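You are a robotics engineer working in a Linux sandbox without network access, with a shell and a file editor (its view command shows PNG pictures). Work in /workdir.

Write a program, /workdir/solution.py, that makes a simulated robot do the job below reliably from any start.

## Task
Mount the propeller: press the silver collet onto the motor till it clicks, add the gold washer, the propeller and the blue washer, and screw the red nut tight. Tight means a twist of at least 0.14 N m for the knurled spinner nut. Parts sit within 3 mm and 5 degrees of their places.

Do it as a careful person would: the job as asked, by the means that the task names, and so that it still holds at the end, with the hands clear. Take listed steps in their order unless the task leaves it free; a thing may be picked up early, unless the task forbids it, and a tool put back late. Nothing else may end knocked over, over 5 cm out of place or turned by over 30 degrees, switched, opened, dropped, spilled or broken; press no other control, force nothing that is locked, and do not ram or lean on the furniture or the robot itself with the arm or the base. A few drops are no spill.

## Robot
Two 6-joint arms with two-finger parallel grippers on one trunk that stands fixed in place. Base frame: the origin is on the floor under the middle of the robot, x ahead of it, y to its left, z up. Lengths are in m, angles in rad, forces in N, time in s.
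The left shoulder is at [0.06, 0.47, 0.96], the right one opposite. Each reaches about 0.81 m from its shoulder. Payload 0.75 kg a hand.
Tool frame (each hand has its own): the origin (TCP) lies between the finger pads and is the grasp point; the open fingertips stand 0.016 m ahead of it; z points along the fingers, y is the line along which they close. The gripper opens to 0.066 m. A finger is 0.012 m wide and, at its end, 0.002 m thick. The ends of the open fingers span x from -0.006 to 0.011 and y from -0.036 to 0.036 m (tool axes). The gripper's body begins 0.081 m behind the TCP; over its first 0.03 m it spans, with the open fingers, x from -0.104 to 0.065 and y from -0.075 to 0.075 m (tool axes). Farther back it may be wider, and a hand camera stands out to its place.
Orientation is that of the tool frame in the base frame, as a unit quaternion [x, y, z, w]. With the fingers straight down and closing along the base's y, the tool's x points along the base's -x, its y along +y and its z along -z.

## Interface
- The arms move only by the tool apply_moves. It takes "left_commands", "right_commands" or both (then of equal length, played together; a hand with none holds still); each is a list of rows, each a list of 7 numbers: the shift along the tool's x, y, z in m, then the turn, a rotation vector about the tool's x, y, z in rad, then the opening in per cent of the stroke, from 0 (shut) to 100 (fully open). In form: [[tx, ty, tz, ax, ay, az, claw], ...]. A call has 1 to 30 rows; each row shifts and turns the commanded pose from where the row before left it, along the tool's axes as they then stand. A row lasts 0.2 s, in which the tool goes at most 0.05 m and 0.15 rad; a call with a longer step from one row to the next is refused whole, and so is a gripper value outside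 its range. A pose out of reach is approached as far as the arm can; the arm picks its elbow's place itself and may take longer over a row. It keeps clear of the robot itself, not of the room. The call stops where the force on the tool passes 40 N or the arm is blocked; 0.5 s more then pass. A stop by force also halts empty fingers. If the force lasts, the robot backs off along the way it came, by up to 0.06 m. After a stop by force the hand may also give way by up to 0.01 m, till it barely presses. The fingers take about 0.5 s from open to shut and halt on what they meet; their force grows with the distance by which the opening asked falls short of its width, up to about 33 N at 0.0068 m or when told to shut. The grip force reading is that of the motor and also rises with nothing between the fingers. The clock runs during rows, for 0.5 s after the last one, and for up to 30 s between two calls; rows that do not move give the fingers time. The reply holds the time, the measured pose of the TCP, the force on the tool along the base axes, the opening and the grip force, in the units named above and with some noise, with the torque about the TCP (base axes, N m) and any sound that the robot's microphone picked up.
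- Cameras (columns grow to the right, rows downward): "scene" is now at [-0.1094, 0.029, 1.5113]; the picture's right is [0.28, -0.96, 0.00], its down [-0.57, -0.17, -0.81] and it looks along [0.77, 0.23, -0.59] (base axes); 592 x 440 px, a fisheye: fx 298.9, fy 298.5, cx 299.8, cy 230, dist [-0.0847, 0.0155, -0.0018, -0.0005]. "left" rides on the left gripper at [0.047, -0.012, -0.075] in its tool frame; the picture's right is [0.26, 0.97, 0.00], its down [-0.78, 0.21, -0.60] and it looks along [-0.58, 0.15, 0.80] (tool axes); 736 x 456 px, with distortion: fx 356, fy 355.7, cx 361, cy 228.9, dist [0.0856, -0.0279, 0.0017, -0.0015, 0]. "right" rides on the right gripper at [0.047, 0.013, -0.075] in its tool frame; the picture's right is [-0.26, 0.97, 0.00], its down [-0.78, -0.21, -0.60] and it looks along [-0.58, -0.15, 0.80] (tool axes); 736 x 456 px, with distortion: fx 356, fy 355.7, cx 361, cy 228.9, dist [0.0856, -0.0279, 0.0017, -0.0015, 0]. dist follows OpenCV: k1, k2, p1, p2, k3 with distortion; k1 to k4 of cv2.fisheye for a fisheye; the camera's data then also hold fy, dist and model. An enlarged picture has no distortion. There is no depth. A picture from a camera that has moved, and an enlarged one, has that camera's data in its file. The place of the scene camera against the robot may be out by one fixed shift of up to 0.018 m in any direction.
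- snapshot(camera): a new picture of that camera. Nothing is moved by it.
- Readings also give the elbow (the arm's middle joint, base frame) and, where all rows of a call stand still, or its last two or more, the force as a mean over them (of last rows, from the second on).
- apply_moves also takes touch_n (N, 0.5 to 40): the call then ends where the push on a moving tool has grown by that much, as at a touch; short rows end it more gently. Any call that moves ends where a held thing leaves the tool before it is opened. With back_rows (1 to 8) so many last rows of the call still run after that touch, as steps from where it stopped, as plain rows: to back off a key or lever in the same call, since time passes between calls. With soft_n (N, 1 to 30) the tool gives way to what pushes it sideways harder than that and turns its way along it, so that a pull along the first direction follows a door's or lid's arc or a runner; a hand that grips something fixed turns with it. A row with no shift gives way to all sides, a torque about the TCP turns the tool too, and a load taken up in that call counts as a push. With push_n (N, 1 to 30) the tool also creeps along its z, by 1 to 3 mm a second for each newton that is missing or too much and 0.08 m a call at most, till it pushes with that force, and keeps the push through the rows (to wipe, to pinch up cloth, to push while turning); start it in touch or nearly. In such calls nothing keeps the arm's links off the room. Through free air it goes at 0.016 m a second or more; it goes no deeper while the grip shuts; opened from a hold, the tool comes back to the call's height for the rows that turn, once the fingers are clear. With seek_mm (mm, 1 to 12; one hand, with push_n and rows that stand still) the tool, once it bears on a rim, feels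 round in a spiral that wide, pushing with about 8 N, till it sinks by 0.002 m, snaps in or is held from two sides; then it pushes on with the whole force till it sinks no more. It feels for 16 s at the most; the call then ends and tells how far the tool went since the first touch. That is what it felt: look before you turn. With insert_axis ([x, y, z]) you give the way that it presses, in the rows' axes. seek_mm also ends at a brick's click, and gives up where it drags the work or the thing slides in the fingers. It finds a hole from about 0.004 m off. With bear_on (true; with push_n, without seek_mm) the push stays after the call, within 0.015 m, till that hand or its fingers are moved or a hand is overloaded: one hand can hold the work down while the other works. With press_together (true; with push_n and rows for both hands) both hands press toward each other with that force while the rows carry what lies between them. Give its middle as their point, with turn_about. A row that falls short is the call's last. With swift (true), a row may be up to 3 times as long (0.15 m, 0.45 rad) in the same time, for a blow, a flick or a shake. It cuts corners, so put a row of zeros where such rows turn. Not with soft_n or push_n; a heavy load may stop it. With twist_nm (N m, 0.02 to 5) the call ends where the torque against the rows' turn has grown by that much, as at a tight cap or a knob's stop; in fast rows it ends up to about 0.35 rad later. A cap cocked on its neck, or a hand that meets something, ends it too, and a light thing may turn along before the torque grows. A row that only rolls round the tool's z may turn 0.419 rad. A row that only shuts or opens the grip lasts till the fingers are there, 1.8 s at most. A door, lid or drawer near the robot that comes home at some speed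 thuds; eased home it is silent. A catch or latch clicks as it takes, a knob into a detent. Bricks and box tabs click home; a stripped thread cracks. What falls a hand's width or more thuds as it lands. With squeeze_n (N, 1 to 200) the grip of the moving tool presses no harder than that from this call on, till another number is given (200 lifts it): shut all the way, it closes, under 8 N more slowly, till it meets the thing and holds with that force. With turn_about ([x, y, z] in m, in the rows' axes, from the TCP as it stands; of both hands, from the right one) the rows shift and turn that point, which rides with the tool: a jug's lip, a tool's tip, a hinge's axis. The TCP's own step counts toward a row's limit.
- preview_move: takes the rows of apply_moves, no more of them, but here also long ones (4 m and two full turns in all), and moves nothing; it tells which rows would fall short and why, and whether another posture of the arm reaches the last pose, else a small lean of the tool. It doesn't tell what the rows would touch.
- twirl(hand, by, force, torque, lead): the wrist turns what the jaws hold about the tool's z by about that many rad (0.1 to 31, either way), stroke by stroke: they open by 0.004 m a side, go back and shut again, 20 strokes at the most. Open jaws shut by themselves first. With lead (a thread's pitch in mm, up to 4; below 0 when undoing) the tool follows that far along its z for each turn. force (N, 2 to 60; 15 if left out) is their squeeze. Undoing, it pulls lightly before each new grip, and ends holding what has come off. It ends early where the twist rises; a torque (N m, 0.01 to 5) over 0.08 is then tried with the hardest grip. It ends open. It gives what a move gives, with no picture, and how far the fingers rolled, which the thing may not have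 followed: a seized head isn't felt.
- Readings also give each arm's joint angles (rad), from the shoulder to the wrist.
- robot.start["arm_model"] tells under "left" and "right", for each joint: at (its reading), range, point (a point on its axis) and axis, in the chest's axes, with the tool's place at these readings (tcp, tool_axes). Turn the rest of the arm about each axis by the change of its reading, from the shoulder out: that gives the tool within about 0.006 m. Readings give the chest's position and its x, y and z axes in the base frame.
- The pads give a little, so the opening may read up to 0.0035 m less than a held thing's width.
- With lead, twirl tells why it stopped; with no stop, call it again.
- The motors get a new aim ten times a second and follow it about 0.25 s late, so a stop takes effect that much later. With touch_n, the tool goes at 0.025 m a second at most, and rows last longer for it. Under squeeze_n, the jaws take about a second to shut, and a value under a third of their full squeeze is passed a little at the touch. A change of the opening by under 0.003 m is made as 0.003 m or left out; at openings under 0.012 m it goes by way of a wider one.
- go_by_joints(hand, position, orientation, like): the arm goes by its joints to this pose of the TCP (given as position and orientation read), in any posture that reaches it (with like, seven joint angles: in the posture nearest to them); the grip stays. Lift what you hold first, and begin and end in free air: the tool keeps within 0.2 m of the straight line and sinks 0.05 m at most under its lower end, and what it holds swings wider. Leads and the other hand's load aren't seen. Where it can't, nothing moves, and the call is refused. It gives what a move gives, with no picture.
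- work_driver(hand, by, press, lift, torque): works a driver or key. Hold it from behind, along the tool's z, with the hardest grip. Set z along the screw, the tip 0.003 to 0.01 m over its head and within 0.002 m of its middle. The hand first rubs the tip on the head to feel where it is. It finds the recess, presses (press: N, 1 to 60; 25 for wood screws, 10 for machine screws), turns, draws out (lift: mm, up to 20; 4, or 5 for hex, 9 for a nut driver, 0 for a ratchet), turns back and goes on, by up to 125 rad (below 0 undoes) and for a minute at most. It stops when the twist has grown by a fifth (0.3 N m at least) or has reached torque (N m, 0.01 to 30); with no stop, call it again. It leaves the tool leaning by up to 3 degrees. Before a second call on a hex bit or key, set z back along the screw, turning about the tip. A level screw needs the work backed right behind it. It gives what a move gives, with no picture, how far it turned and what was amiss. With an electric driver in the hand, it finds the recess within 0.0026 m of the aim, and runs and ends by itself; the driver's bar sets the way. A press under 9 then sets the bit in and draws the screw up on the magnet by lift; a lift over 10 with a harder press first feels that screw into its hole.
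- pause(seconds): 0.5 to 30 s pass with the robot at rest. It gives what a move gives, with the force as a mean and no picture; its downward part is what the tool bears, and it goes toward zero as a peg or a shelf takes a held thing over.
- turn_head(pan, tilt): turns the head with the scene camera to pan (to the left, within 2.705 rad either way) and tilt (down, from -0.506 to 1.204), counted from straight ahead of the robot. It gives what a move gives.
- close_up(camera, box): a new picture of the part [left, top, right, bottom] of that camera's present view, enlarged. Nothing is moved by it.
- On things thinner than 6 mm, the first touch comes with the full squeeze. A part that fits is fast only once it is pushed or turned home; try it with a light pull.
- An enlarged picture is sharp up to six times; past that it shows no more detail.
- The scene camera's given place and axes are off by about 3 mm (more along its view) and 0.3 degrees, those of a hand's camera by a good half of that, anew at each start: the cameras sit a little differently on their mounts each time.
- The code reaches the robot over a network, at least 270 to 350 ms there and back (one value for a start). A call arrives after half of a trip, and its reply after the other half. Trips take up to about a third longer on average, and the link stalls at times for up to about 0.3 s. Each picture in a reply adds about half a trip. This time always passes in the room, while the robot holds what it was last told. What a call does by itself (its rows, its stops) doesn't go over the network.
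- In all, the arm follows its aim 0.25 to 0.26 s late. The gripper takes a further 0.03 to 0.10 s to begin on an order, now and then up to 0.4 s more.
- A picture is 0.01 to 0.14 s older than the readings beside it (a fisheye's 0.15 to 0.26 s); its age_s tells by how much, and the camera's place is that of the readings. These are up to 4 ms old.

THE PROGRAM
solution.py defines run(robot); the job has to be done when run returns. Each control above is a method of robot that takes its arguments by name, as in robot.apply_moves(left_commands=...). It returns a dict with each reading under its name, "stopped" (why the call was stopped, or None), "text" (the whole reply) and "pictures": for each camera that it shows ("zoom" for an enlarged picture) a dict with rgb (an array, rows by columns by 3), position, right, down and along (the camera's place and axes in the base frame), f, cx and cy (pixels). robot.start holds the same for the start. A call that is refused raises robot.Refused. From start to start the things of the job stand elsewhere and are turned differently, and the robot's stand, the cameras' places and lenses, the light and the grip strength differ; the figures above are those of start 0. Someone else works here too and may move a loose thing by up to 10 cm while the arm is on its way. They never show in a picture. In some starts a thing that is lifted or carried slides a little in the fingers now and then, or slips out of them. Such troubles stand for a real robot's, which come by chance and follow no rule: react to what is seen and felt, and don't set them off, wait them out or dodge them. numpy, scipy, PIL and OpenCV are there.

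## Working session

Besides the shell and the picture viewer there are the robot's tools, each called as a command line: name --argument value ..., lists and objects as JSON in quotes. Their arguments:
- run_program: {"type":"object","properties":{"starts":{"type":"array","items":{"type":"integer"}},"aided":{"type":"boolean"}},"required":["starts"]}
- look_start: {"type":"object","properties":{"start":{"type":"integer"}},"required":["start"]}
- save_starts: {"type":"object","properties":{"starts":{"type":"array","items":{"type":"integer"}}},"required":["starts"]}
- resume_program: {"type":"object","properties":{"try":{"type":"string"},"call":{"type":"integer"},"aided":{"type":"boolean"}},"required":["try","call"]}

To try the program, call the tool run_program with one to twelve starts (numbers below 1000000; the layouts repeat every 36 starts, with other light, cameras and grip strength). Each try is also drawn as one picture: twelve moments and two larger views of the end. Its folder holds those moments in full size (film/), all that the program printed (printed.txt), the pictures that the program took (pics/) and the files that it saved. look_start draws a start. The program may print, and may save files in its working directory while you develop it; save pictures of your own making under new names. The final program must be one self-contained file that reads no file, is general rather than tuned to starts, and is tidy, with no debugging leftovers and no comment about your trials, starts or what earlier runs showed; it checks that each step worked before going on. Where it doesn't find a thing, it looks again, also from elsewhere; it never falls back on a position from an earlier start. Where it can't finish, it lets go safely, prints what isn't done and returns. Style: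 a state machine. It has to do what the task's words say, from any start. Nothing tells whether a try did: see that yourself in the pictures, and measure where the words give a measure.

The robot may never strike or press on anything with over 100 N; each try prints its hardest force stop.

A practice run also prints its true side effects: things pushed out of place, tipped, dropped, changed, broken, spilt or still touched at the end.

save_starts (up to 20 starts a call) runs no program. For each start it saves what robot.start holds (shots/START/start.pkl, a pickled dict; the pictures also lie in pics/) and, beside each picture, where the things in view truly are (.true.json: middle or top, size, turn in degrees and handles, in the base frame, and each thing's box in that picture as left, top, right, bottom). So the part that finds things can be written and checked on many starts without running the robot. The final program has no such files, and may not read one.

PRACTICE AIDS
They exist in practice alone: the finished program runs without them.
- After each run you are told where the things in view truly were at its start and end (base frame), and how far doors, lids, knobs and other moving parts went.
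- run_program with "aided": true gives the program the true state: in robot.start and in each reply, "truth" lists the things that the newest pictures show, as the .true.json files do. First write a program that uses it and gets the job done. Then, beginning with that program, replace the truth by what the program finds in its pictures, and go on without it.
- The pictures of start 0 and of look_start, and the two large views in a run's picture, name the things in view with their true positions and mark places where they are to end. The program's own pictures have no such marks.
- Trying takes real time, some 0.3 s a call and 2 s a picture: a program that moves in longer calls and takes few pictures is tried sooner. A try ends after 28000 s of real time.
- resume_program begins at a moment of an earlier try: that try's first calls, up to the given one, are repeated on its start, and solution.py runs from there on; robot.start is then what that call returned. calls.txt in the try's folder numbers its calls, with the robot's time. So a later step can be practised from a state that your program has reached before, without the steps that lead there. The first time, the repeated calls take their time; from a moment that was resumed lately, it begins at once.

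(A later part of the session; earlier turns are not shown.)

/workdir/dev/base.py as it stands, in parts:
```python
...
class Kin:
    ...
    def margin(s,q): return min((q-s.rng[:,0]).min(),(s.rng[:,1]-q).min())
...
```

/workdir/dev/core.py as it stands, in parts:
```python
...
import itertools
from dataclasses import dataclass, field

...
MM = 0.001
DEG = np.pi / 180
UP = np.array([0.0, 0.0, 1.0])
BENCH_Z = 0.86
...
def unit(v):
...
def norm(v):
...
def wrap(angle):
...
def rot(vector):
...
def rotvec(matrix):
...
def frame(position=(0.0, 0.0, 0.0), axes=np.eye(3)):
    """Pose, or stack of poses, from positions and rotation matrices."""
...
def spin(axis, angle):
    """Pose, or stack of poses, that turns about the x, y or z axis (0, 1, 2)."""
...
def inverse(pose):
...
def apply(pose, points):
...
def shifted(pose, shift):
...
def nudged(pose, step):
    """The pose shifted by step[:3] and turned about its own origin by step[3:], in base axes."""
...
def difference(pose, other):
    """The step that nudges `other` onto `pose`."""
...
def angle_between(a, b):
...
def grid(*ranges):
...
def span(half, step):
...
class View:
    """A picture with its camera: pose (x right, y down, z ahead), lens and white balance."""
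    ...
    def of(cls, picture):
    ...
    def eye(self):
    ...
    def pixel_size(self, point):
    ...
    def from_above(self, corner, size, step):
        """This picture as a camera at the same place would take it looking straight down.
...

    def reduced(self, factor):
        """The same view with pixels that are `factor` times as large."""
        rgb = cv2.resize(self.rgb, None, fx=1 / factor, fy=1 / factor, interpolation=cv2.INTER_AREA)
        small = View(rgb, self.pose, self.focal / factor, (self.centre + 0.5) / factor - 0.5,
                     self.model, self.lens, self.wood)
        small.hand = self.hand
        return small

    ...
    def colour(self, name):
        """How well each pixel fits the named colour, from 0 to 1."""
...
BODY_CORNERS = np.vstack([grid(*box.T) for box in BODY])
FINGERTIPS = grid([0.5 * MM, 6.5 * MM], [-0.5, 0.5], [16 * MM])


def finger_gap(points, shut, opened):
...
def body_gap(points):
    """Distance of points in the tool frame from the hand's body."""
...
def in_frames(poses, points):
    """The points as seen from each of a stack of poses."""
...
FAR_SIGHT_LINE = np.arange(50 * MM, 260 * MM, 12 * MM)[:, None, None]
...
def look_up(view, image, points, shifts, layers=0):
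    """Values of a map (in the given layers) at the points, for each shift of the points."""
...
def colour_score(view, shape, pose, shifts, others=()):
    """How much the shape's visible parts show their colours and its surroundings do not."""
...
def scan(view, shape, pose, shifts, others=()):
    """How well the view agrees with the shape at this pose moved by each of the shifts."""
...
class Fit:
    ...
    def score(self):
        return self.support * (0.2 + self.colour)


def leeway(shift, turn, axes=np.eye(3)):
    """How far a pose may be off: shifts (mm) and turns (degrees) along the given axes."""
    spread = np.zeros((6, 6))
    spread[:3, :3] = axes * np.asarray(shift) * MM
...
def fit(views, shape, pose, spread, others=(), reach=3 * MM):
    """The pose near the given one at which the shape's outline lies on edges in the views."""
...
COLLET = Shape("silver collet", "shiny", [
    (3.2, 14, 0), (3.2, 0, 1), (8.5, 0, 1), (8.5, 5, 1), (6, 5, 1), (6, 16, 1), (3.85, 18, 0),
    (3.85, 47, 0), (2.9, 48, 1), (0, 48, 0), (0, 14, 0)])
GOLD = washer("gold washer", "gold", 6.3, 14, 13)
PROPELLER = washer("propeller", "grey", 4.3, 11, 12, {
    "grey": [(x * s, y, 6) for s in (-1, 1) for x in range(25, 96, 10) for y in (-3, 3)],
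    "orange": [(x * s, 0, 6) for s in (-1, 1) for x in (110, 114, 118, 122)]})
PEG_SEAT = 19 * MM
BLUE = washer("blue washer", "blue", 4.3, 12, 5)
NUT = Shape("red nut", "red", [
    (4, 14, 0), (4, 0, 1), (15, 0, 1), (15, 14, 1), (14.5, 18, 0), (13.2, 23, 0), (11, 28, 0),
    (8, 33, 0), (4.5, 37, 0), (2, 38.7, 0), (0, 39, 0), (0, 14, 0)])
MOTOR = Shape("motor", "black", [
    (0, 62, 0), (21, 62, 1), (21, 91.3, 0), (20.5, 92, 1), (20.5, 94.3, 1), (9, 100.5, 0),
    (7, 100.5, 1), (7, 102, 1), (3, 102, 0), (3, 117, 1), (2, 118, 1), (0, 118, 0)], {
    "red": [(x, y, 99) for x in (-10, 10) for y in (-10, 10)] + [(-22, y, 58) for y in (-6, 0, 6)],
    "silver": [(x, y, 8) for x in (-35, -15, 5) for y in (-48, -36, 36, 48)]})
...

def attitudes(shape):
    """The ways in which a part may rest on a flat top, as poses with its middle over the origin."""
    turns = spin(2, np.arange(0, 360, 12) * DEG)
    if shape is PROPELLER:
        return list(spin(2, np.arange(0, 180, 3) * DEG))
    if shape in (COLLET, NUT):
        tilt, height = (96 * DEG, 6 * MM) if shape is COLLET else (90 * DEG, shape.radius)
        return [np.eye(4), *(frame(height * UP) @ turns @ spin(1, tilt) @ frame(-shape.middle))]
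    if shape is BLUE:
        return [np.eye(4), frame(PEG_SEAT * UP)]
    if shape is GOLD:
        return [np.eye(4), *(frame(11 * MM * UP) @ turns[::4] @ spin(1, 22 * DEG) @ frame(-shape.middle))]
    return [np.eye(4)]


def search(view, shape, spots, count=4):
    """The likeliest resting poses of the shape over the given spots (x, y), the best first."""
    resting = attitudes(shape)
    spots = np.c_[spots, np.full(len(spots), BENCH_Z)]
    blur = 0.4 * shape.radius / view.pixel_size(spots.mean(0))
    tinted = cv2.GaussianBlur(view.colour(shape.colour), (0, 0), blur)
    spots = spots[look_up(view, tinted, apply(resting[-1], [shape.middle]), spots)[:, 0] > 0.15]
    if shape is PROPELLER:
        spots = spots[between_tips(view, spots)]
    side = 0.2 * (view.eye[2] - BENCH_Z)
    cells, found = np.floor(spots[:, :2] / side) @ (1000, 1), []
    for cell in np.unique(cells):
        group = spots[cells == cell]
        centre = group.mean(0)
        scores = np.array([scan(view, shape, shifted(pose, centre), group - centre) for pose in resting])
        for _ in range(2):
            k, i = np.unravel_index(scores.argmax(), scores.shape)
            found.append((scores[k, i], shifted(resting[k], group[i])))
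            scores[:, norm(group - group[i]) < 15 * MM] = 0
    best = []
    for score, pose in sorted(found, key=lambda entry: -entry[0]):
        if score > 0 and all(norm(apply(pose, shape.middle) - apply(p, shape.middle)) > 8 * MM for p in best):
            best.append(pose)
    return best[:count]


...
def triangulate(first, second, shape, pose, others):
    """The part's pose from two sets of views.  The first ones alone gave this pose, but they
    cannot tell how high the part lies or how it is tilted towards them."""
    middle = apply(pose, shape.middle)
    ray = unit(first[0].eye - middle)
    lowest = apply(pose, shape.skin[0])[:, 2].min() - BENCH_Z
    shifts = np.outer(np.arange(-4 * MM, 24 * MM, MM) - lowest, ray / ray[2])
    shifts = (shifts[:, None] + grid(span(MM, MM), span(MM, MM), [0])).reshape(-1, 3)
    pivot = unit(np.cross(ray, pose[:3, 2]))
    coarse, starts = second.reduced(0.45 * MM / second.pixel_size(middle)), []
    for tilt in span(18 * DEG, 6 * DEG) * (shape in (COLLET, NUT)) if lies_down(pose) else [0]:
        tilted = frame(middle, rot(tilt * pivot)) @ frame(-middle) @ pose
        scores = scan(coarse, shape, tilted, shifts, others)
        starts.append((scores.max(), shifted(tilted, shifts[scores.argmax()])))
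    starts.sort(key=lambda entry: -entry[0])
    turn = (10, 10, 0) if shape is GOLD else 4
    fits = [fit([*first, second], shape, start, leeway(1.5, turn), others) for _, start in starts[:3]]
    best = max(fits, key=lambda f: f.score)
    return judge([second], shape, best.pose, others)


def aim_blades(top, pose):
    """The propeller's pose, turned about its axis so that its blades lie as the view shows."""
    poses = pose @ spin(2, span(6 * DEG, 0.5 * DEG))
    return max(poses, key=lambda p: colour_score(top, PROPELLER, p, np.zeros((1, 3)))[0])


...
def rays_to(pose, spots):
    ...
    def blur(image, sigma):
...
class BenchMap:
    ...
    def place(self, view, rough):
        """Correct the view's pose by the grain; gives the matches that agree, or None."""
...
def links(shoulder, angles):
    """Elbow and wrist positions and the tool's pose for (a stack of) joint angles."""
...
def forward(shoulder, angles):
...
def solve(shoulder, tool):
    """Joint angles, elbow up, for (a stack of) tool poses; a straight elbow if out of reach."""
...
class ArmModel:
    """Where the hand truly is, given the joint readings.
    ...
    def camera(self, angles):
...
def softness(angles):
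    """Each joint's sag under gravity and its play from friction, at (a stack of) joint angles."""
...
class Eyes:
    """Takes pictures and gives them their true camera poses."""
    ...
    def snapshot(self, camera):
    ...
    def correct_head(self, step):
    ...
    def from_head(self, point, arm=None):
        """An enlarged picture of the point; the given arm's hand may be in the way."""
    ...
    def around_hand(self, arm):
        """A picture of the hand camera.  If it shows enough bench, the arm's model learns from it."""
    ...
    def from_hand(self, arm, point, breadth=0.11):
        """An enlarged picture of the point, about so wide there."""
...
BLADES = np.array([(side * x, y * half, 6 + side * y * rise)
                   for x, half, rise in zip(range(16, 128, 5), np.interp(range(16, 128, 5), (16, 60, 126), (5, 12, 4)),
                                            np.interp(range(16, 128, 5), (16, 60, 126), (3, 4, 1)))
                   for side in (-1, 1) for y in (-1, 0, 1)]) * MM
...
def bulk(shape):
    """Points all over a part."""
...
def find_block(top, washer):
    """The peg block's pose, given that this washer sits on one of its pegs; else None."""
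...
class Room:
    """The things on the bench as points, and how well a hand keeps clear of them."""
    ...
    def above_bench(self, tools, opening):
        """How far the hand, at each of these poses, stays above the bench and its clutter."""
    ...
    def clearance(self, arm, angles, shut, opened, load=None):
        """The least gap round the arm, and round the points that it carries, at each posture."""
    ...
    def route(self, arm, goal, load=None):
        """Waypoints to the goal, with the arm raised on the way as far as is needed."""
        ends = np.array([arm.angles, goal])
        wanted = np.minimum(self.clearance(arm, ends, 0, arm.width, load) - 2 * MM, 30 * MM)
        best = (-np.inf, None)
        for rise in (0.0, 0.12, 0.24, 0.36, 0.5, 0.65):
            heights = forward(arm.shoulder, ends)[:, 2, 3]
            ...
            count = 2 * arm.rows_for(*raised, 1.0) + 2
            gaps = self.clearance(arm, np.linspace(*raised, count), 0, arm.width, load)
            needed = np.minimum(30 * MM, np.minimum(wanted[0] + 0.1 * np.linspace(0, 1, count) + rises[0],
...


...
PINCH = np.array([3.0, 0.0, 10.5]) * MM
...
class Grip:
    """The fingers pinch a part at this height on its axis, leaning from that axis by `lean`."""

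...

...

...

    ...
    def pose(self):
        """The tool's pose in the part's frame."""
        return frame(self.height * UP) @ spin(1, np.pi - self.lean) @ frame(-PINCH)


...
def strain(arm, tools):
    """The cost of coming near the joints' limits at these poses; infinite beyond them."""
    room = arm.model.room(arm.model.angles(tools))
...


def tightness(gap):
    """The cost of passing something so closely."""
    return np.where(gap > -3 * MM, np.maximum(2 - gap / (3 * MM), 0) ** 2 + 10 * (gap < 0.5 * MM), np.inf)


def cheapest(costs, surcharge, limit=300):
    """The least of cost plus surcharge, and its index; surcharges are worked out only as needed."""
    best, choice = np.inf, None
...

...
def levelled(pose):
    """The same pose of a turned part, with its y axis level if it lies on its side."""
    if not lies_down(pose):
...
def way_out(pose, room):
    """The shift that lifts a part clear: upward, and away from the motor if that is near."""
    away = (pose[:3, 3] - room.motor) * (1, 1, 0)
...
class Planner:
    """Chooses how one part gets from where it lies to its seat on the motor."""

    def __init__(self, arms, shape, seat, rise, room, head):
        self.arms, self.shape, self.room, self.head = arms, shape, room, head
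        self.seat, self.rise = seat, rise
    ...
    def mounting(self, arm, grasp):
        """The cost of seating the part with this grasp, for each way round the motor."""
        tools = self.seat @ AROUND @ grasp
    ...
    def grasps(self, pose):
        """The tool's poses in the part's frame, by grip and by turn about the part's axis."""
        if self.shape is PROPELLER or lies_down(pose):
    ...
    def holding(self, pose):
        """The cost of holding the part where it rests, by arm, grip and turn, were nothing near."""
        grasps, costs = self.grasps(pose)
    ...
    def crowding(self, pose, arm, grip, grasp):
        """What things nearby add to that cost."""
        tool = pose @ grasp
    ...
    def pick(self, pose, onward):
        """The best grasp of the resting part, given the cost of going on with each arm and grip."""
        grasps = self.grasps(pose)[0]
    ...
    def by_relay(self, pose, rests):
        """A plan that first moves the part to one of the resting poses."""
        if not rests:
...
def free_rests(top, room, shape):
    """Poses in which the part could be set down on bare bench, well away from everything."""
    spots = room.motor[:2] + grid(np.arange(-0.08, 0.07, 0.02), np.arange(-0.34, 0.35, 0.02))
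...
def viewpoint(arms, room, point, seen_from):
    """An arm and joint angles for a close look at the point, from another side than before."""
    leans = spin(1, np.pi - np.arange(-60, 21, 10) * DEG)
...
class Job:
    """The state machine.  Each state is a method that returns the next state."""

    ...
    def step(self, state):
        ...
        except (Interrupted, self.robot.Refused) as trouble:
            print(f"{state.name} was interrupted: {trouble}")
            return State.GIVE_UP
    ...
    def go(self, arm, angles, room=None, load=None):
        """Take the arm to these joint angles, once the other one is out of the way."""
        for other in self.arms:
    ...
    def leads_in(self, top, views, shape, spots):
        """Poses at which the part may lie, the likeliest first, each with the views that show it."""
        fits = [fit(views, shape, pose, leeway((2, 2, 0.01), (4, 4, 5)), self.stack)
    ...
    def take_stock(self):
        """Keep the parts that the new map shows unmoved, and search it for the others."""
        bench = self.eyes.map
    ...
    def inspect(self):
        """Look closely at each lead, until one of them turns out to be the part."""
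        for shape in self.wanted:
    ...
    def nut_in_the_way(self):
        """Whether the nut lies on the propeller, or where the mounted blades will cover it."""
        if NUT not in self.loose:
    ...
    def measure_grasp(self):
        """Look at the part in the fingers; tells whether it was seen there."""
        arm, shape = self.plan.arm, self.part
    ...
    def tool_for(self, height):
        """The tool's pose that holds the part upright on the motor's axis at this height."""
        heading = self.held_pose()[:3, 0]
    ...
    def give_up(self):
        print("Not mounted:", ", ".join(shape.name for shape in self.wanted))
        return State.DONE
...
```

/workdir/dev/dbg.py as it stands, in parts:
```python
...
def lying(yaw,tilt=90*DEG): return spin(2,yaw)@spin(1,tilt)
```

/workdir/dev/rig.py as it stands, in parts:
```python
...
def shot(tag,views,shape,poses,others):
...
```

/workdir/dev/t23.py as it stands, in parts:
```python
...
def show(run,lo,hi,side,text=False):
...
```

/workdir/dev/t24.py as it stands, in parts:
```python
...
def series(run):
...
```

```bash
cd /workdir/dev; cat t24.py; cat t25.py | head -40; cat t26.py | head -40
```

```text
import sys,glob; sys.path.insert(0,'/workdir/dev')
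from rig import *
np.set_printoptions(precision=2,suppress=True,linewidth=200)
def series(run):
    cmd={};last={};out=[]
    for n,(name,kw,r) in enumerate(W.calls(run+'/calls.pkl')):
        if name=='start': ch=np.array(r['chest position']); sh={'left':ch+(0.06,0.47,0),'right':ch+(0.06,-0.47,0)}
        if 'left_position' not in r: continue
        q={h:solve(sh[h],frame(r[h+'_position'],Rotation.from_quat(r[h+'_orientation']).as_matrix())) for h in sh}
        if name=='go_by_joints': cmd[kw['hand']]=frame(kw['position'],Rotation.from_quat(kw['orientation']).as_matrix())
        if name=='apply_moves':
            for h in sh:
                rows=kw.get(h+'_commands')
                if rows is None or cmd.get(h) is None: continue
                A=[solve(sh[h],cmd[h])]
                for x in rows: cmd[h]=cmd[h]@frame(x[:3],rot(x[3:6])); A.append(solve(sh[h],cmd[h]))
                if r['stopped']: cmd[h]=None; continue
                out.append(dict(n=n,h=h,A=np.array(A),q0=last[h],q=q[h],sh=sh[h],F=np.array(r[h+'_ft_force']),T=np.array(r[h+'_wrist_torque']),w=r[h+'_gripper_width']))
        last=q
    return out
def grav(e):
    el,wr,T=links(np.zeros(3),e['q']); a=e['q']
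    com=T[:3,3]-0.11*T[:3,2]
    F=[spin(2,a[0]),spin(2,a[0])@spin(1,a[1]+a[2])]; F.append(F[1]@spin(2,a[3]))
    y=F[0][:3,1]
    def t(p,o,ax): return np.cross(p-o,-UP)@ax
    return np.array([0, t(com,0*el,y)*1.0+t((el+wr)/2,0*el,y)*0.9+t(el/2,0*el,y)*0.9, t(com,el,y)+t((el+wr)/2,el,y)*0.9, t(com,wr,F[1][:3,2]), t(com,wr,F[2][:3,1]),0])
if __name__=='__main__':
  for run in sys.argv[1:]:
    S=series(run); print(run,len(S))
    for h in('left','right'):
      for j in range(6):
        X=[];Y=[]
        for e in S:
            if e['h']!=h or np.abs(e['A'][-1]-e['A'][-2]).max()>1e-6 or len(e['A'])<8: continue
            A=e['A']; d=A[-1,j]-A[max(len(A)-8,2),j]
            if abs(d)<0.7*DEG or abs(e['F'][2])>5: continue
            g=grav(e)[j]; X.append([1,np.sign(d),g,np.sign(d)*abs(g)]); Y.append((A[-1,j]-e['q'][j])/DEG)
        X=np.array(X);Y=np.array(Y)
        if len(Y)<8: continue
        c2=np.linalg.lstsq(X[:,:2],Y,rcond=None)[0]; c=np.linalg.solve(X.T@X+1e-4*np.eye(4),X.T@Y)
        print(' ',h,j,len(Y),'const',c2,'sd %.2f'%np.std(Y-X[:,:2]@c2),'| grav',c,'sd %.2f'%np.std(Y-X@c),'g',X[:,2].min().round(2),X[:,2].max().round(2))
from rig import *
j=restore('/workdir/runs/012_start0/ck_385_SEAT.pkl'); t=time.time()
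st=plan_stroke(j.arms,j.room(),j.on_motor(SEATS[NUT])); print(st.arm.side,st.grip,st.heading/DEG,st.sweep/DEG,time.time()-t)
p=j.held_pose(); print(np.arctan2(p[1,0],p[0,0])/DEG)
for k in range(0,12): print(k*10, j.plan.arm.model.room(j.plan.arm.model.angles(j.on_motor(j.tip)@spin(2,np.arctan2(p[1,0],p[0,0])-k*10*DEG)@j.grasp)))
from t23 import *
show('014_start0',22,25,'left',True)
j=restore('/workdir/runs/012_start0/ck_385_SEAT.pkl'); a=j.arms[0]; print(a.angles,a.aim,a.aim_known,a.model.errors)
room=j.room(); st=plan_stroke(j.arms,room,j.on_motor(SEATS[NUT]))
for dz in (0,15,30,55): print(dz,a.model.angles(j.on_motor(0.146+dz*MM)@spin(2,st.heading)@st.grip.pose))
```

```bash
cd /workdir/dev; cat > t27.py <<'E'
from t24 import *
def jac(q):
    p=forward(np.zeros(3),q); m=forward(np.zeros(3),q+1e-5*np.eye(6))
    return np.array([difference(x,p) for x in m]).T/1e-5
def feats(q):
    el,wr,T=links(np.zeros(3),q); a=q
    F=[spin(2,a[0]),spin(2,a[0])@spin(1,a[1]+a[2])]; F.append(F[1]@spin(2,a[3]))
    ax=[UP,F[0][:3,1],F[0][:3,1],F[1][:3,2],F[2][:3,1],T[:3,2]]
    t=lambda v,j: np.cross(v,-UP)@ax[j]
    return [[t(el,j)*(j<2),t(wr-el,j)*(j<3),t(T[:3,2],j),t(T[:3,0],j)] for j in range(6)]
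if __name__=='__main__':
  for run in sys.argv[1:]:
    S=series(run); print(run,len(S))
    for h in('left','right'):
      E=[e for e in S if e['h']==h and np.abs(e['A'][-1]-e['A'][-2]).max()<1e-6]
      if len(E)<15: continue
      for j in range(6):
        tau=np.array([(jac(e['q']).T@np.r_[e['F'],e['T']])[j] for e in E]); d=np.array([(e['A'][-1]-e['q'])[j]/DEG for e in E]); G=np.array([feats(e['q'])[j] for e in E])
        X=np.c_[tau,np.ones(len(E)),G]; c=np.linalg.solve(X.T@X+1e-5*np.eye(6),X.T@d)
        print(' ',h,j,len(E),'deg/Nm,const,grav',c,'res %.3f'%np.std(d-X@c),'tau sd %.2f'%tau.std(),'d sd %.2f'%d.std())
E
python3 t27.py ../runs/012_start0 ../runs/012_start8 ../runs/015_start0 ../runs/012_start5
```

```text
../runs/012_start0 276
  left 0 219 deg/Nm,const,grav [-0.04 -0.05  0.    0.    0.    0.  ] res 0.214 tau sd 0.73 d sd 0.22
  left 1 219 deg/Nm,const,grav [ -0.21   2.23   0.43 -13.2    1.42  -1.17] res 0.603 tau sd 1.74 d sd 0.80
  left 2 219 deg/Nm,const,grav [-0.22  0.18  0.   -1.94 -0.14  0.32] res 0.400 tau sd 1.41 d sd 0.51
  left 3 219 deg/Nm,const,grav [-0.63  0.12  0.    0.   -0.26 -0.09] res 0.205 tau sd 0.38 d sd 0.32
  left 4 219 deg/Nm,const,grav [-0.02 -0.08  0.    0.    0.07 -0.19] res 0.323 tau sd 1.01 d sd 0.33
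  left 5 219 deg/Nm,const,grav [-2.45 -0.12  0.    0.    0.   -0.25] res 0.270 tau sd 0.03 d sd 0.28
  right 0 37 deg/Nm,const,grav [-0.08 -0.    0.    0.    0.    0.  ] res 0.209 tau sd 0.61 d sd 0.21
  right 1 37 deg/Nm,const,grav [-0.52 -7.16  3.36 19.76 -1.07 -1.48] res 0.500 tau sd 0.82 d sd 0.83
  right 2 37 deg/Nm,const,grav [-0.07  1.35  0.   -5.57  0.21  0.33] res 0.668 tau sd 1.00 d sd 0.69
  right 3 37 deg/Nm,const,grav [ 0.14  0.08  0.    0.   -0.74 -0.06] res 0.209 tau sd 0.20 d sd 0.29
  right 4 37 deg/Nm,const,grav [-0.19 -0.06  0.    0.   -0.41 -0.03] res 0.343 tau sd 0.86 d sd 0.39
  right 5 37 deg/Nm,const,grav [-4.9  -0.18  0.    0.   -0.   -0.43] res 0.369 tau sd 0.04 d sd 0.43
../runs/012_start8 81
  left 0 17 deg/Nm,const,grav [0.05 0.08 0.   0.   0.   0.  ] res 0.155 tau sd 0.34 d sd 0.16
  left 1 17 deg/Nm,const,grav [ -0.89 -11.93   7.    38.02  -1.42  -0.65] res 0.253 tau sd 0.49 d sd 0.45
  left 2 17 deg/Nm,const,grav [-0.27 -0.86  0.    1.41 -0.41  0.17] res 0.226 tau sd 1.09 d sd 0.40
  left 3 17 deg/Nm,const,grav [-0.37 -0.01  0.    0.   -0.42  0.01] res 0.189 tau sd 0.17 d sd 0.25
  left 4 17 deg/Nm,const,grav [-0.07  0.04  0.    0.   -0.16  0.03] res 0.146 tau sd 0.77 d sd 0.17
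  left 5 17 deg/Nm,const,grav [-0.8   0.07  0.    0.    0.   -0.64] res 0.197 tau sd 0.02 d sd 0.22
  right 0 52 deg/Nm,const,grav [-0.19 -0.04  0.    0.    0.    0.  ] res 0.181 tau sd 0.41 d sd 0.20
  right 1 52 deg/Nm,const,grav [-0.2   0.04  1.97 -2.21 -0.97 -0.24] res 0.426 tau sd 2.63 d sd 0.72
  right 2 52 deg/Nm,const,grav [-0.21  0.36  0.   -4.09  0.89 -0.42] res 0.278 tau sd 1.42 d sd 0.41
  right 3 52 deg/Nm,const,grav [-0.61 -0.12  0.    0.   -0.53  0.32] res 0.255 tau sd 0.42 d sd 0.37
  right 4 52 deg/Nm,const,grav [-0.28  0.01  0.    0.   -0.29  0.03] res 0.246 tau sd 0.65 d sd 0.31
  right 5 52 deg/Nm,const,grav [-0.84 -0.03  0.    0.   -0.   -0.93] res 0.252 tau sd 0.04 d sd 0.27
../runs/015_start0 8
../runs/012_start5 42
  right 0 24 deg/Nm,const,grav [-0.18 -0.04  0.    0.    0.    0.  ] res 0.219 tau sd 0.35 d sd 0.23
  right 1 24 deg/Nm,const,grav [-0.3  -1.54  4.14  2.67 -2.02 -0.63] res 0.260 tau sd 0.67 d sd 0.42
  right 2 24 deg/Nm,const,grav [ -0.24   3.65   0.   -14.1    1.1    0.03] res 0.267 tau sd 1.01 d sd 0.47
  right 3 24 deg/Nm,const,grav [-0.26 -0.02  0.    0.   -0.73 -0.01] res 0.146 tau sd 0.10 d sd 0.20
  right 4 24 deg/Nm,const,grav [-0.11 -0.17  0.    0.   -0.39 -0.11] res 0.205 tau sd 0.60 d sd 0.24
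  right 5 24 deg/Nm,const,grav [-0.57 -0.03  0.    0.   -0.   -0.34] res 0.263 tau sd 0.03 d sd 0.27
```

```bash
cd /workdir/dev; cat > t28.py <<'E'
from t27 import *
for run,ns in (('012_start0',[*range(119,126),160,256]),('012_start8',[*range(75,82),125])):
    for e in series('../runs/'+run):
        if e['n'] in ns:
            J=jac(e['q']); print(e['n'],'d',(e['A'][-1]-e['q']-softness(e['q'])[0])/DEG,'tau',J.T@np.r_[e['F'],e['T']],'F',e['F'],'T',e['T'])
    print('Jz',J[2], 'q',e['q'])
E
python3 t28.py
```

```text
119 d [-0.1  -0.18  0.62  0.63  0.11 -0.31] tau [ 0.66 -0.85 -2.1  -0.73 -2.09  0.01] F [ 8.7 -6.6  1.9] T [-0.09  0.01  0.01]
120 d [-0.01  1.09  0.87  0.42 -0.36 -0.04] tau [-0.59 -3.51 -1.38 -0.84  0.72 -0.  ] F [-3.4  1.8  5.8] T [ 0.05 -0.02  0.01]
121 d [-0.19  1.02  1.22  1.19 -0.64  0.25] tau [ 2.01 -7.63 -4.91 -2.04 -0.87 -0.04] F [ 5.5 -0.2 13.5] T [ 0.06  0.15 -0.18]
122 d [-0.32  0.68  1.32  1.31 -0.77  0.38] tau [ 1.77 -5.78 -3.94 -1.59 -0.93 -0.07] F [ 5.6 -0.9 10.4] T [ 0.08  0.16 -0.15]
123 d [-0.38  1.71  1.07  1.67 -0.67  0.4 ] tau [-0.07 -7.16 -3.39 -1.97  0.73 -0.06] F [-3.   2.6 12.1] T [-0.1   0.1   0.01]
124 d [-0.38  1.72  1.6   1.73 -0.98  0.62] tau [ 0.95 -9.43 -5.14 -2.6   0.23 -0.09] F [ 0.7  1.9 16.4] T [-0.02  0.24 -0.19]
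125 d [-0.02  0.65 -0.36  0.14 -0.04 -0.22] tau [ 0.91 -1.77 -1.39 -0.42 -0.53 -0.  ] F [ 2.8 -0.5  3.2] T [ 0.08  0.   -0.03]
160 d [-0.25  1.77  1.35  0.79 -0.84  0.18] tau [ 0.25 -9.1  -4.39 -1.29  0.41 -0.05] F [-4.5  5.  15.1] T [ 0.04  0.24 -0.13]
256 d [ 0.02  0.82  0.86  0.85 -0.68 -1.07] tau [ 0.13 -6.63 -2.84 -0.54  0.36  0.11] F [-5.1  5.4 10.7] T [ 0.05  0.04 -0.17]
Jz [ 0.   -0.6  -0.4  -0.08 -0.08  0.  ] q [0.68 1.15 0.25 0.71 1.2  2.19]
75 d [ 0.13  1.13 -0.15  0.03  0.13  0.4 ] tau [ 0.   -2.59 -1.26  0.42  0.23  0.01] F [-1.  -1.5  4.8] T [-0.08 -0.03 -0.01]
76 d [ 0.22  1.33  0.05 -0.13 -0.11 -0.03] tau [-1.28 -4.87 -2.7   0.74  0.2   0.06] F [ 0.9 -3.3  9.4] T [-0.15  0.17  0.13]
77 d [ 0.38  1.53  0.15 -0.82 -0.39  0.03] tau [-0.77 -6.02 -2.34  0.91  1.06  0.06] F [-2.5 -6.8 11.2] T [-0.02  0.21  0.12]
78 d [ 0.44  1.84  0.26 -1.08 -0.57 -0.13] tau [-0.71 -7.75 -3.65  1.39  0.91  0.06] F [-2.1 -6.1 14.5] T [-0.02  0.23  0.15]
79 d [ 0.46  2.15  0.48 -1.11 -0.79  0.03] tau [-1.06 -9.94 -4.27  1.61  1.39  0.06] F [-3.6 -9.6 18.4] T [0.   0.25 0.16]
80 d [ 0.45  2.57  0.49 -1.07 -0.82 -0.1 ] tau [-0.19 -9.56 -3.36  1.53  1.81  0.11] F [ -6.7 -10.8  17.3] T [ 0.07  0.13 -0.05]
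81 d [ 0.06  0.26 -0.02 -0.09 -0.18  0.19] tau [-1.39 -0.81 -1.17  0.04 -0.65 -0.02] F [3.4 0.5 1.7] T [-0.05  0.    0.04]
125 d [-0.07  1.75  0.78 -0.53 -0.26 -0.41] tau [-0.68 -8.37 -4.79  0.96 -0.23  0.01] F [-1.4 -4.8 15.3] T [-0.11  0.11  0.09]
Jz [ 0.   -0.55 -0.39  0.09 -0.07  0.  ] q [-1.13  0.65  1.46  0.74  1.46  0.91]
```

```bash
cd /workdir/src; cp -r /workdir/src /workdir/dev/src_bak1
cat > 55_arm.py <<'E'


# ---------------------------------------------------------------- moving an arm

FULL_OPENING = 66 * MM
# How far each joint yields to one newton metre.
GIVE = np.array([0.2, 0.19, 0.2, 0.65, 0.6, 2.0]) * DEG


def softness(angles):
    """Each joint's sag under gravity and its play from friction, at (a stack of) joint angles."""
    load = 0.72 * np.sin(angles[..., 1:2]) + 0.44 * np.sin(angles[..., 1:2] + angles[..., 2:3]) + 0.03
    sag = np.array([0, 0, -0.45, 0, 0, 0]) + load * np.array([0, -1.25, 0, 0, 0, 0])
    play = np.array([0.12, 0.15, 0.35, 0.1, 0.2, 0.08]) + np.abs(load) * np.array([0, 0.6, 0, 0, 0, 0])
    return sag * DEG, play * DEG


class Interrupted(Exception):
    """A move did not get to its end."""


class Arm:
    """One arm: its readings, the joint angles that it is commanded to, and its moves.

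    A soft joint rests short of its command by its sag under gravity, and by its play against
    the way it came.  Moves add both to the command.
    """

    def __init__(self, robot, side):
        self.robot, self.side = robot, side
        start = robot.start
        self.outward = 1 if side == "left" else -1
        self.shoulder = np.array(start["chest position"]) + (0.06, 0.47 * self.outward, 0.0)
        mount = inverse(self.read_pose(start)) @ View.of(start["pictures"][side]).pose
        self.model = ArmModel(self.shoulder, mount)
        self.heard = ""
        self.note(start)
        self.aim, self.opening = None, FULL_OPENING
        self.home = solve(self.shoulder, frame((0.25, 0.58 * self.outward, 1.12)) @ spin(1, np.pi))

    def read_pose(self, reply):
        return frame(reply[self.side + "_position"],
                     Rotation.from_quat(reply[self.side + "_orientation"]).as_matrix())

    def note(self, reply):
        self.reply = reply
        self.angles = solve(self.shoulder, self.read_pose(reply))
        self.width = reply[self.side + "_gripper_width"]
        self.heard += str(reply.get("heard", ""))

    @property
    def pose(self):
        return self.model.tool(self.angles)

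    @property
    def parked(self):
        return np.abs(self.angles - self.home).max() < 0.1

    def raised(self, angles, height):
        """The same posture with the whole arm swung up at the shoulder, by so much at the hand."""
        reach = norm((forward(self.shoulder, angles)[:3, 3] - self.shoulder)[:2])
        return angles - height / reach * np.eye(6)[1]

    def send(self, steps, **options):
        rows = np.c_[steps, np.full(len(steps), 100 * self.opening / FULL_OPENING)]
        self.note(self.robot.apply_moves(**{self.side + "_commands": rows.tolist()}, **options))
        return self.reply["stopped"]

    def regain(self):
        """Set the commanded pose outright, where it is in doubt."""
        if self.aim is None:
            aim = self.angles + softness(self.angles)[0]
            pose = forward(self.shoulder, aim)
            quaternion = Rotation.from_matrix(pose[:3, :3]).as_quat()
            self.note(self.robot.go_by_joints(
                hand=self.side, position=pose[:3, 3].tolist(), orientation=quaternion.tolist(),
                like=list(self.reply[self.side + "_joint angles"])))
            self.aim = aim

    def command(self, aims, **options):
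        """Command the joints through these angles, one row each; tells why it stopped, if so."""
        for first in range(0, len(aims), 30):
            chunk = np.vstack([self.aim, aims[first:first + 30]])
            poses = forward(self.shoulder, chunk)
            steps = inverse(poses[:-1]) @ poses[1:]
            stopped = self.send(np.c_[steps[:, :3, 3], rotvec(steps[:, :3, :3])], **options)
            self.aim = None if stopped else chunk[-1]
            if stopped:
                return stopped
        return None

    def aims_for(self, path, afresh, dwell=1):
        """The commands that take the joints through the angles of the path.

        Unless it starts afresh, a joint that goes on the way it came keeps the lead that it has.
        """
        if (self.model.room(path) < -0.12).any():
            raise Interrupted("the pose is out of reach")
        self.regain()
        path = np.vstack([self.angles, path])
        steps = np.diff(path, axis=0)
        way = np.sign(steps) * (np.abs(steps).sum(0) > 0.03 * DEG)
        way = np.vstack([way[:1], way])
        sag, play = softness(path)
        most = play[0] + 0.6 * DEG
        lead = np.clip(self.aim - self.angles - sag[0], -most, most) * (not afresh)
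        aims = path + sag + np.where((way == 0) | (way * lead > play), lead, way * play)
        return np.vstack([aims, *[aims[-1]] * dwell])

    def follow(self, path, afresh=False, dwell=1):
        stopped = self.command(self.aims_for(path, afresh, dwell))
        if stopped:
            raise Interrupted(stopped)

    def rows_for(self, start, end, speed):
        """How many rows a move in joint space needs at this share of the top speed."""
        poses = forward(self.shoulder, np.linspace(start, end, 13))
        steps = inverse(poses[:-1]) @ poses[1:]
        need = max(norm(steps[:, :3, 3]).max() / 0.045, norm(rotvec(steps[:, :3, :3])).max() / 0.14)
        return max(1, int(np.ceil(12 * need / speed)))

    def travel(self, waypoints, speed=0.55):
        """Go through the waypoints, straight in joint space."""
        path = []
        for start, end in zip([self.angles, *waypoints], waypoints):
            count = self.rows_for(start, end, speed) + 1
            t = np.arange(1, count + 1) / count
            share = t - 0.4 * np.sin(2 * np.pi * t) / (2 * np.pi)
            path.extend(start + share[:, None] * (end - start))
        self.follow(np.array(path), afresh=True)
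        if np.abs(self.angles - path[-1]).max() > 5 * DEG:
            self.aim = None
            raise Interrupted("the arm fell short")

    def glide(self, target, step=6 * MM, afresh=False):
        """Go along the straight line to the target pose."""
        start = self.pose
        change = difference(target, start)
        count = max(1, int(np.ceil(max(norm(change[:3]) / step, norm(change[3:]) / 0.05))))
        poses = np.array([nudged(start, change * k / count) for k in range(1, count + 1)])
        self.follow(self.model.angles(poses), afresh)

    def settle(self, target, sideways, upward, tries=5):
        """Creep up to the target pose in small corrections."""
        for _ in range(tries):
            pose = self.pose
            error = difference(target, pose)
            level = abs(error[2]) < upward
            if level and norm(error[:2]) < sideways and norm(error[3:]) < 1.5 * DEG:
                break
            error[2] *= not level
            moved = self.model.tool(self.angles + 1e-4 * np.eye(6))
            weights = 1 / np.r_[0.2 * MM, 0.2 * MM, 0.8 * MM, [0.5 * DEG] * 3]
            rows = np.array([difference(p, pose) for p in moved]).T / 1e-4 * weights[:, None]
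            ease = np.array([0.5, 0.01 if level else 0.5, 0.5, 0.3, 0.3, 0.5]) * DEG
            step = np.linalg.solve(rows.T @ rows + np.diag(ease ** -2), rows.T @ (error * weights))
            self.follow(self.angles + 0.8 * step[None], dwell=0)

    def seek(self):
        """Go down and feel round, till what the hand holds has slipped on and sinks no more."""
        self.regain()
        lower = self.model.angles(shifted(self.pose, -10 * MM * UP))
        step = inverse(forward(self.shoulder, self.angles)) @ forward(self.shoulder, lower)
        self.aim = None
        self.send(np.zeros((2, 6)), push_n=6, seek_mm=6, insert_axis=unit(step[:3, 3]).tolist())

    def push(self, force, point):
        """Bear straight up (below zero: down) at the point, by the joints' springs alone."""
        self.regain()
        moved = self.model.tool(self.angles + 1e-4 * np.eye(6)) @ inverse(self.pose)
        torques = force * (moved[:, 2] @ np.r_[point, 1] - point[2]) / 1e-4
        sag, play = softness(self.angles)
        aim = self.angles + sag + GIVE * torques + play * np.tanh(torques / 0.3)
        return self.command(np.linspace(self.aim, aim, 5)[[1, 2, 3, 4, 4]])

    def grip(self, opening, squeeze=200):
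        self.opening = opening
        if self.send(np.zeros((1, 6)), squeeze_n=squeeze):
            self.aim = None

    def withdraw(self, opening):
        """Open the fingers so far, and draw them up and away."""
        self.grip(opening)
        self.travel([self.raised(self.angles, 55 * MM)], speed=0.25)
E
python3 - <<'E'
import re
p='38_search.py'; s=open(p).read()
a=s.index('def attitudes'); b=s.index('def search')
s=s[:a]+'''def lying(shape, tilt, height, turns):
    """Poses of the shape with its axis tilted from the upright and its middle at this height."""
    return list(frame(height * UP) @ spin(2, np.array(turns) * DEG) @ spin(1, tilt * DEG) @ frame(-shape.middle))


# The ways in which a thing may rest on the bench, as poses with its middle over the origin.
RESTING = {
    MOTOR: [np.eye(4)],
    COLLET: [np.eye(4), *lying(COLLET, 96, 6 * MM, range(0, 360, 12))],
    GOLD: [np.eye(4), *lying(GOLD, 90, GOLD.radius, range(0, 180, 15))],
    PROPELLER: list(spin(2, np.arange(0, 180, 3) * DEG)),
    BLUE: [np.eye(4)],
    NUT: [np.eye(4), *lying(NUT, 90, NUT.radius, range(0, 360, 12))],
}
PROPPED = {GOLD: lying(GOLD, 22, 11 * MM, range(0, 360, 45)), BLUE: [frame(PEG_SEAT * UP)]}


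def lies_down(pose):
    return abs(pose[2, 2]) < 0.5


def turned(pose, turn, point):
    """The pose turned by this rotation vector about the point."""
    return frame(point, rot(turn)) @ frame(-point) @ pose


'''+s[b:]
s=s.replace("    resting = attitudes(shape)\n","    resting = RESTING[shape] + PROPPED.get(shape, [])\n")
s=s.replace('''    for tilt in span(18 * DEG, 6 * DEG) * (shape in (COLLET, NUT)) if lies_down(pose) else [0]:
        tilted = frame(middle, rot(tilt * pivot)) @ frame(-middle) @ pose
''','''    for tilt in span(18 * DEG, 6 * DEG) if lies_down(pose) else [0]:
        tilted = turned(pose, tilt * pivot, middle)
''')
s=s.replace("coarse, starts = second.reduced(0.45 * MM / second.pixel_size(middle)), []","coarse, starts = second.reduced(0.45 * MM, middle), []")
a=s.index('def aim_blades')
s=s[:a]+'''def in_fingers(views, shape, pose, tool, others):
    """The pose of a held part, which may have slid or swung from the expected one."""
    middle = apply(pose, shape.middle)
    coarse = [view.reduced(0.45 * MM, middle) for view in views]
    shifts = grid(span(10 * MM, MM), [0], span(10 * MM, MM)) @ tool[:3, :3].T
    starts = []
    for swing in span(30 * DEG, 6 * DEG):
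        swung = turned(pose, swing * tool[:3, 1], apply(tool, PINCH))
        scores = sum(scan(view, shape, swung, shifts, others) for view in coarse)
        starts.append((scores.max(), shifted(swung, shifts[scores.argmax()])))
    starts.sort(key=lambda entry: -entry[0])
    spread = leeway((2.5, 0.8, 2.5), (1.5, 5, 1.5), tool[:3, :3])
    expected = fit(views, shape, pose, spread, others)
    slid = max((fit(views, shape, start, spread, others) for _, start in starts[:2]), key=lambda f: f.score)
    return slid if slid.score > 1.15 * expected.score else expected


def on_axis(views, shape, seat, rise, others):
    """The pose of a part that sits on its seat, or up to `rise` above it."""
    if shape is PROPELLER:
        seat = max(seat @ np.array(RESTING[shape]),
                   key=lambda pose: colour_score(views[0], shape, pose, np.zeros((1, 3)))[0])
    coarse = [view.reduced(0.45 * MM, seat[:3, 3]) for view in views]
    heights = np.arange(-MM, rise, MM)
    scores = [sum(scan(view, shape, shifted(seat, height * UP), np.zeros((1, 3)), others)[0]
                  for view in coarse) for height in heights]
    starts = (seat, shifted(seat, heights[np.argmax(scores)] * UP))
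    return max((fit(views, shape, start, leeway((0.4, 0.4, 1.5), 1.5), others) for start in starts),
               key=lambda f: f.score)
'''
open(p,'w').write(s)
p='20_view.py'; s=open(p).read()
s=s.replace('''    def reduced(self, factor):
        """The same view with pixels that are `factor` times as large."""
''','''    def reduced(self, size, point):
        """The same view with pixels that have at least this size at the point."""
        factor = max(size / self.pixel_size(point), 1)
''')
open(p,'w').write(s)
p='25_hand.py'; s=open(p).read()
s=s.replace('FINGERTIPS = grid([0.5 * MM, 6.5 * MM], [-0.5, 0.5], [16 * MM])\n','FINGERTIPS = grid([0.5 * MM, 6.5 * MM], [-0.5, 0.5], [16 * MM])\nPINCH = np.array([3.0, 0.0, 10.5]) * MM\n')
open(p,'w').write(s)
p='30_shapes.py'; s=open(p).read()
s=s.replace('''        return self.support * (0.2 + self.colour)
''','''        return self.support * (0.2 + self.colour)

    @property
    def convincing(self):
        return self.support > 0.1 and self.colour > 0.2
''')
open(p,'w').write(s)
p='65_room.py'; s=open(p).read()
s=s.replace('''        wanted = np.minimum(self.clearance(arm, ends, 0, arm.width, load) - 2 * MM, 30 * MM)''','''        width = max(arm.width, arm.opening)
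        wanted = np.minimum(self.clearance(arm, ends, 0, width, load) - 2 * MM, 30 * MM)''').replace("count), 0, arm.width, load)","count), 0, width, load)")
open(p,'w').write(s)
E
cat > 70_plan.py <<'E'


# ---------------------------------------------------------------- planning grasps

AROUND = spin(2, np.arange(0, 360, 10) * DEG)
LIFT = 40 * MM
RELAY_COST = 6.0


@dataclass(frozen=True)
class Grip:
    """The fingers pinch a part at this height on its axis, leaning from that axis by `lean`."""

    height: float
    lean: float
    width: float
    cost: float

    @property
    def opening(self):
        return self.width + 13 * MM

    @property
    def mounts(self):
        return abs(self.lean) < 57 * DEG and self.width > 10 * MM

    @property
    def pose(self):
        """The tool's pose in the part's frame."""
        return frame(self.height * UP) @ spin(1, np.pi - self.lean) @ frame(-PINCH)

    def fits(self, width):
        """Whether fingers that have shut to this width may be holding the part."""
        return 0.5 * self.width < width < self.width + 6 * MM


def grips(leans, *stations):
    return [Grip(height * MM, lean * DEG, width * MM, cost)
            for height, width, cost in stations for lean in leans]


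STEEP = range(-55, 56, 5)
SIDELONG = [side * lean for side in (-1, 1) for lean in range(60, 131, 10)]
GRIPS = {
    COLLET: grips(STEEP, (13, 12, 0)) + grips(SIDELONG, (13, 12, 0), (26, 7.7, 0.5)),
    GOLD: grips(STEEP, (8.5, 28, 0), (12, 28, 1)) + grips(SIDELONG, (6.5, 28, 0)),
    PROPELLER: grips(STEEP, (9, 22, 0)),
    BLUE: grips(STEEP, (4, 24, 0), (7, 24, 2)),
    NUT: grips(STEEP, (8.5, 30, 0), (12, 30, 1)) + grips(SIDELONG, (8, 30, 0)),
}


@dataclass
class Plan:
    """How a part that rests at `origin` is grasped, and where it is set down first, if at all."""

    cost: float
    arm: Arm = None
    grip: Grip = None
    grasp: np.ndarray = None
    origin: np.ndarray = None
    relay: np.ndarray = None


def strain(arm, tools):
    """The cost of coming near the joints' limits at these poses; infinite beyond them."""
    room = arm.model.room(arm.model.angles(tools))
    return np.where(room > 0, 1.5 * np.maximum(1 - room / 0.3, 0) ** 2, np.inf)


def tightness(gap):
    """The cost of passing something so closely."""
    return np.where(gap > -3 * MM, np.maximum(2 - gap / (3 * MM), 0) ** 2 + 10 * (gap < 0.5 * MM), np.inf)


def cheapest(costs, surcharge, limit=1000):
    """The least of cost plus surcharge, and its index; surcharges are worked out only as needed."""
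    best, choice = np.inf, None
    for flat in np.argsort(costs, axis=None)[:limit]:
        index = np.unravel_index(flat, costs.shape)
        if costs[index] >= best:
            break
        total = costs[index] + surcharge(*index)
        if total < best:
            best, choice = total, index
    return best, choice


def levelled(pose):
    """The same pose of a turned part, with its y axis level if it lies on its side."""
    if not lies_down(pose):
        return pose
    y = unit(np.cross(UP, pose[:3, 2]))
    return frame(pose[:3, 3], np.array([np.cross(y, pose[:3, 2]), y, pose[:3, 2]]).T)


def way_out(pose, room):
    """The shift that lifts a part clear: upward, and away from the motor if that is near."""
    away = (pose[:3, 3] - room.motor) * (1, 1, 0)
    return LIFT * unit(UP + 0.5 * unit(away) * (15 * MM < norm(away) < 65 * MM))


class Planner:
    """Chooses how one part gets from where it lies to its seat on the motor.

    It shuns tool poses like those at which a pick has failed.
    """

    def __init__(self, arms, shape, seat, rise, room, head, failures):
        self.arms, self.shape, self.room, self.head = arms, shape, room, head
        self.seat, self.rise, self.failures = seat, rise, failures
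        self.grips = GRIPS[shape]
        self.openings = np.array([grip.opening for grip in self.grips])
        self.own_costs = np.array([grip.cost for grip in self.grips])
        self.mount_costs = np.array([[self.mounting(arm, grip.pose).min() if grip.mounts else np.inf
                                      for grip in self.grips] for arm in arms])

    def mounting(self, arm, grasp):
        """The cost of seating the part with this grasp, for each way round the motor."""
        tools = self.seat @ AROUND @ grasp
        cost = (strain(arm, tools) + strain(arm, shifted(tools, self.rise * UP))) / 2
        if self.shape is NUT:
            onward = [np.roll(cost, k) for k in range(1, 10)]
            cost = np.mean(onward[:3], 0) / 2 + np.minimum(onward, 3).mean(0) / 2 + cost / 2
        sight = self.seat[:3, 3] + FAR_SIGHT_LINE[:, 0] * unit(self.head - self.seat[:3, 3])
        hidden = body_gap(in_frames(tools, sight)).min(-1) < 8 * MM
        slant = angle_between((grasp @ arm.model.mount)[:3, 2], -UP)
        return cost + (slant / (60 * DEG)) ** 2 * (0.5 + hidden) + 0.3 * hidden

    def grasps(self, pose):
        """The tool's poses in the part's frame, by grip and by turn about the part's axis."""
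        if self.shape is PROPELLER or lies_down(pose):
            offsets = np.array([0, -10, 10, -25, 25] * 2)
            turns, costs = spin(2, (offsets + np.repeat([0, 180], 5)) * DEG), (offsets / 25) ** 2
        else:
            turns, costs = AROUND, np.zeros(len(AROUND))
        return turns @ np.array([grip.pose for grip in self.grips])[:, None], costs

    def holding(self, pose):
        """The cost of holding the part where it rests, by arm, grip and turn, were nothing near."""
        grasps, costs = self.grasps(pose)
        tools = pose @ grasps
        lifted = shifted(tools, way_out(pose, self.room))
        low = np.array([self.room.above_bench(t, opening) for t, opening in zip(tools, self.openings)])
        costs = costs + tightness(low) + self.own_costs[:, None]
        for failed in self.failures:
            offset = inverse(failed) @ tools
            similar = np.trace(offset[..., :3, :3], axis1=-2, axis2=-1) > 1 + 2 * np.cos(20 * DEG)
            costs = costs + 2 * (similar & (norm(offset[..., :3, 3]) < 15 * MM))
        return np.array([costs + (strain(arm, tools) + strain(arm, lifted)) / 2 for arm in self.arms])

    def crowding(self, pose, arm, grip, grasp):
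        """What things nearby add to that cost."""
        tool = pose @ grasp
        tools = shifted(tool, np.outer([0, 0.3, 1], way_out(pose, self.room)))
        gap = self.room.clearance(arm, arm.model.angles(tools), grip.width, grip.opening).min()
        return tightness(gap) - tightness(self.room.above_bench(tool, grip.opening))

    def pick(self, pose, onward):
        """The best grasp of the resting part, given the cost of going on with each arm and grip."""
        grasps = self.grasps(pose)[0]
        cost, index = cheapest(self.holding(pose) + onward[..., None], lambda a, g, t: self.crowding(
            pose, self.arms[a], self.grips[g], grasps[g, t]))
        if index is None:
            return Plan(np.inf)
        return Plan(cost, self.arms[index[0]], self.grips[index[1]], grasps[index[1:]], pose)

    def direct(self, pose):
        poses = [pose]
        if self.shape is GOLD and lies_down(pose):
            poses.append(pose @ frame(GOLD.height * UP) @ spin(1, np.pi))
        return min((self.pick(p, self.mount_costs) for p in poses), key=lambda plan: plan.cost)

    def by_relay(self, pose, rests):
        """A plan that first moves the part to one of the resting poses."""
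        if not rests:
            return Plan(np.inf)
        holds = [self.holding(rest).min(-1) for rest in rests]
        onward = np.array([hold + (hold + self.mount_costs).min() for hold in holds])
        plan = self.pick(pose, onward.min(0))
        if plan.arm is None:
            return plan
        a, g = self.arms.index(plan.arm), self.grips.index(plan.grip)
        only = np.full(self.mount_costs.shape, np.inf)
        only[a, g] = 0
        cost, index = cheapest(onward[:, a, g], lambda r: self.pick(rests[r], only).cost
                               + self.direct(rests[r]).cost - onward[r, a, g], 15)
        if index is None:
            return Plan(np.inf)
        plan.cost += cost - onward[:, a, g].min()
        plan.relay = rests[index[0]]
        return plan

    def landing(self, plan, grasp, rests):
        """The resting pose at which the part, as it is held, is best set down; or None."""
        if not rests:
            return None
        poses = np.array(rests)[:, None] @ AROUND[::18 if self.shape is PROPELLER else 1]
        tools = poses @ grasp
        low = self.room.above_bench(tools, plan.grip.opening) + 2 * MM
        costs = tightness(low) + strain(plan.arm, tools) + strain(plan.arm, shifted(tools, LIFT * UP))
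        _, index = cheapest(costs, lambda r, t: tightness(5 * MM + self.room.clearance(
            plan.arm, plan.arm.model.angles(tools[r, t][None]), plan.grip.width, plan.grip.opening)[0]))
        return None if index is None else poses[index]


def free_rests(top, room, shape):
    """Poses in which the part could be set down on bare bench, well away from everything."""
    spots = room.motor[:2] + grid(np.arange(-0.08, 0.07, 0.02), np.arange(-0.34, 0.35, 0.02))
    spots = np.c_[spots, np.full(len(spots), BENCH_Z)]
    bare = cv2.blur((top.colour("wood") > 0.2).astype(np.float32), (7, 7)) > 0.3
    space = cv2.distanceTransform(bare.astype(np.uint8), cv2.DIST_L2, 3) * MM
    gaps = np.minimum(look_up(top, space, spots, np.zeros((1, 3)))[0],
                      cdist(spots[:, :2], room.points[::3, :2]).min(1))
    away = norm(spots - room.motor)
    merit = np.minimum(gaps, 0.07) - 0.2 * np.abs(away - 0.2) - (away < 0.15) - (gaps < 0.035)
    rests = []
    for _ in range(5):
        if merit.max() < -0.5:
            break
        spot = spots[merit.argmax()]
        merit[norm(spots - spot) < 0.06] = -1
        rests += [shifted(pose, spot) for pose in RESTING[shape][::10 if shape is PROPELLER else 2]
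                  if look_up(top, space, apply(pose, bulk(shape)), spot[None]).min() > 8 * MM]
    return rests


def viewpoint(arms, room, point, seen_from):
    """An arm and joint angles for a close look at the point, from another side than before."""
    leans = spin(1, np.pi - np.arange(-60, 21, 10) * DEG)
    tools, costs = [], []
    for arm in arms:
        ahead = apply(arm.model.mount, 0.19 * UP)
        tools.append(frame(point) @ AROUND[::2, None] @ leans @ frame(-ahead))
        towards = (tools[-1] @ arm.model.mount)[..., :3, 3] - point
        costs.append(strain(arm, tools[-1]) + (angle_between(towards, UP) / (35 * DEG)) ** 2
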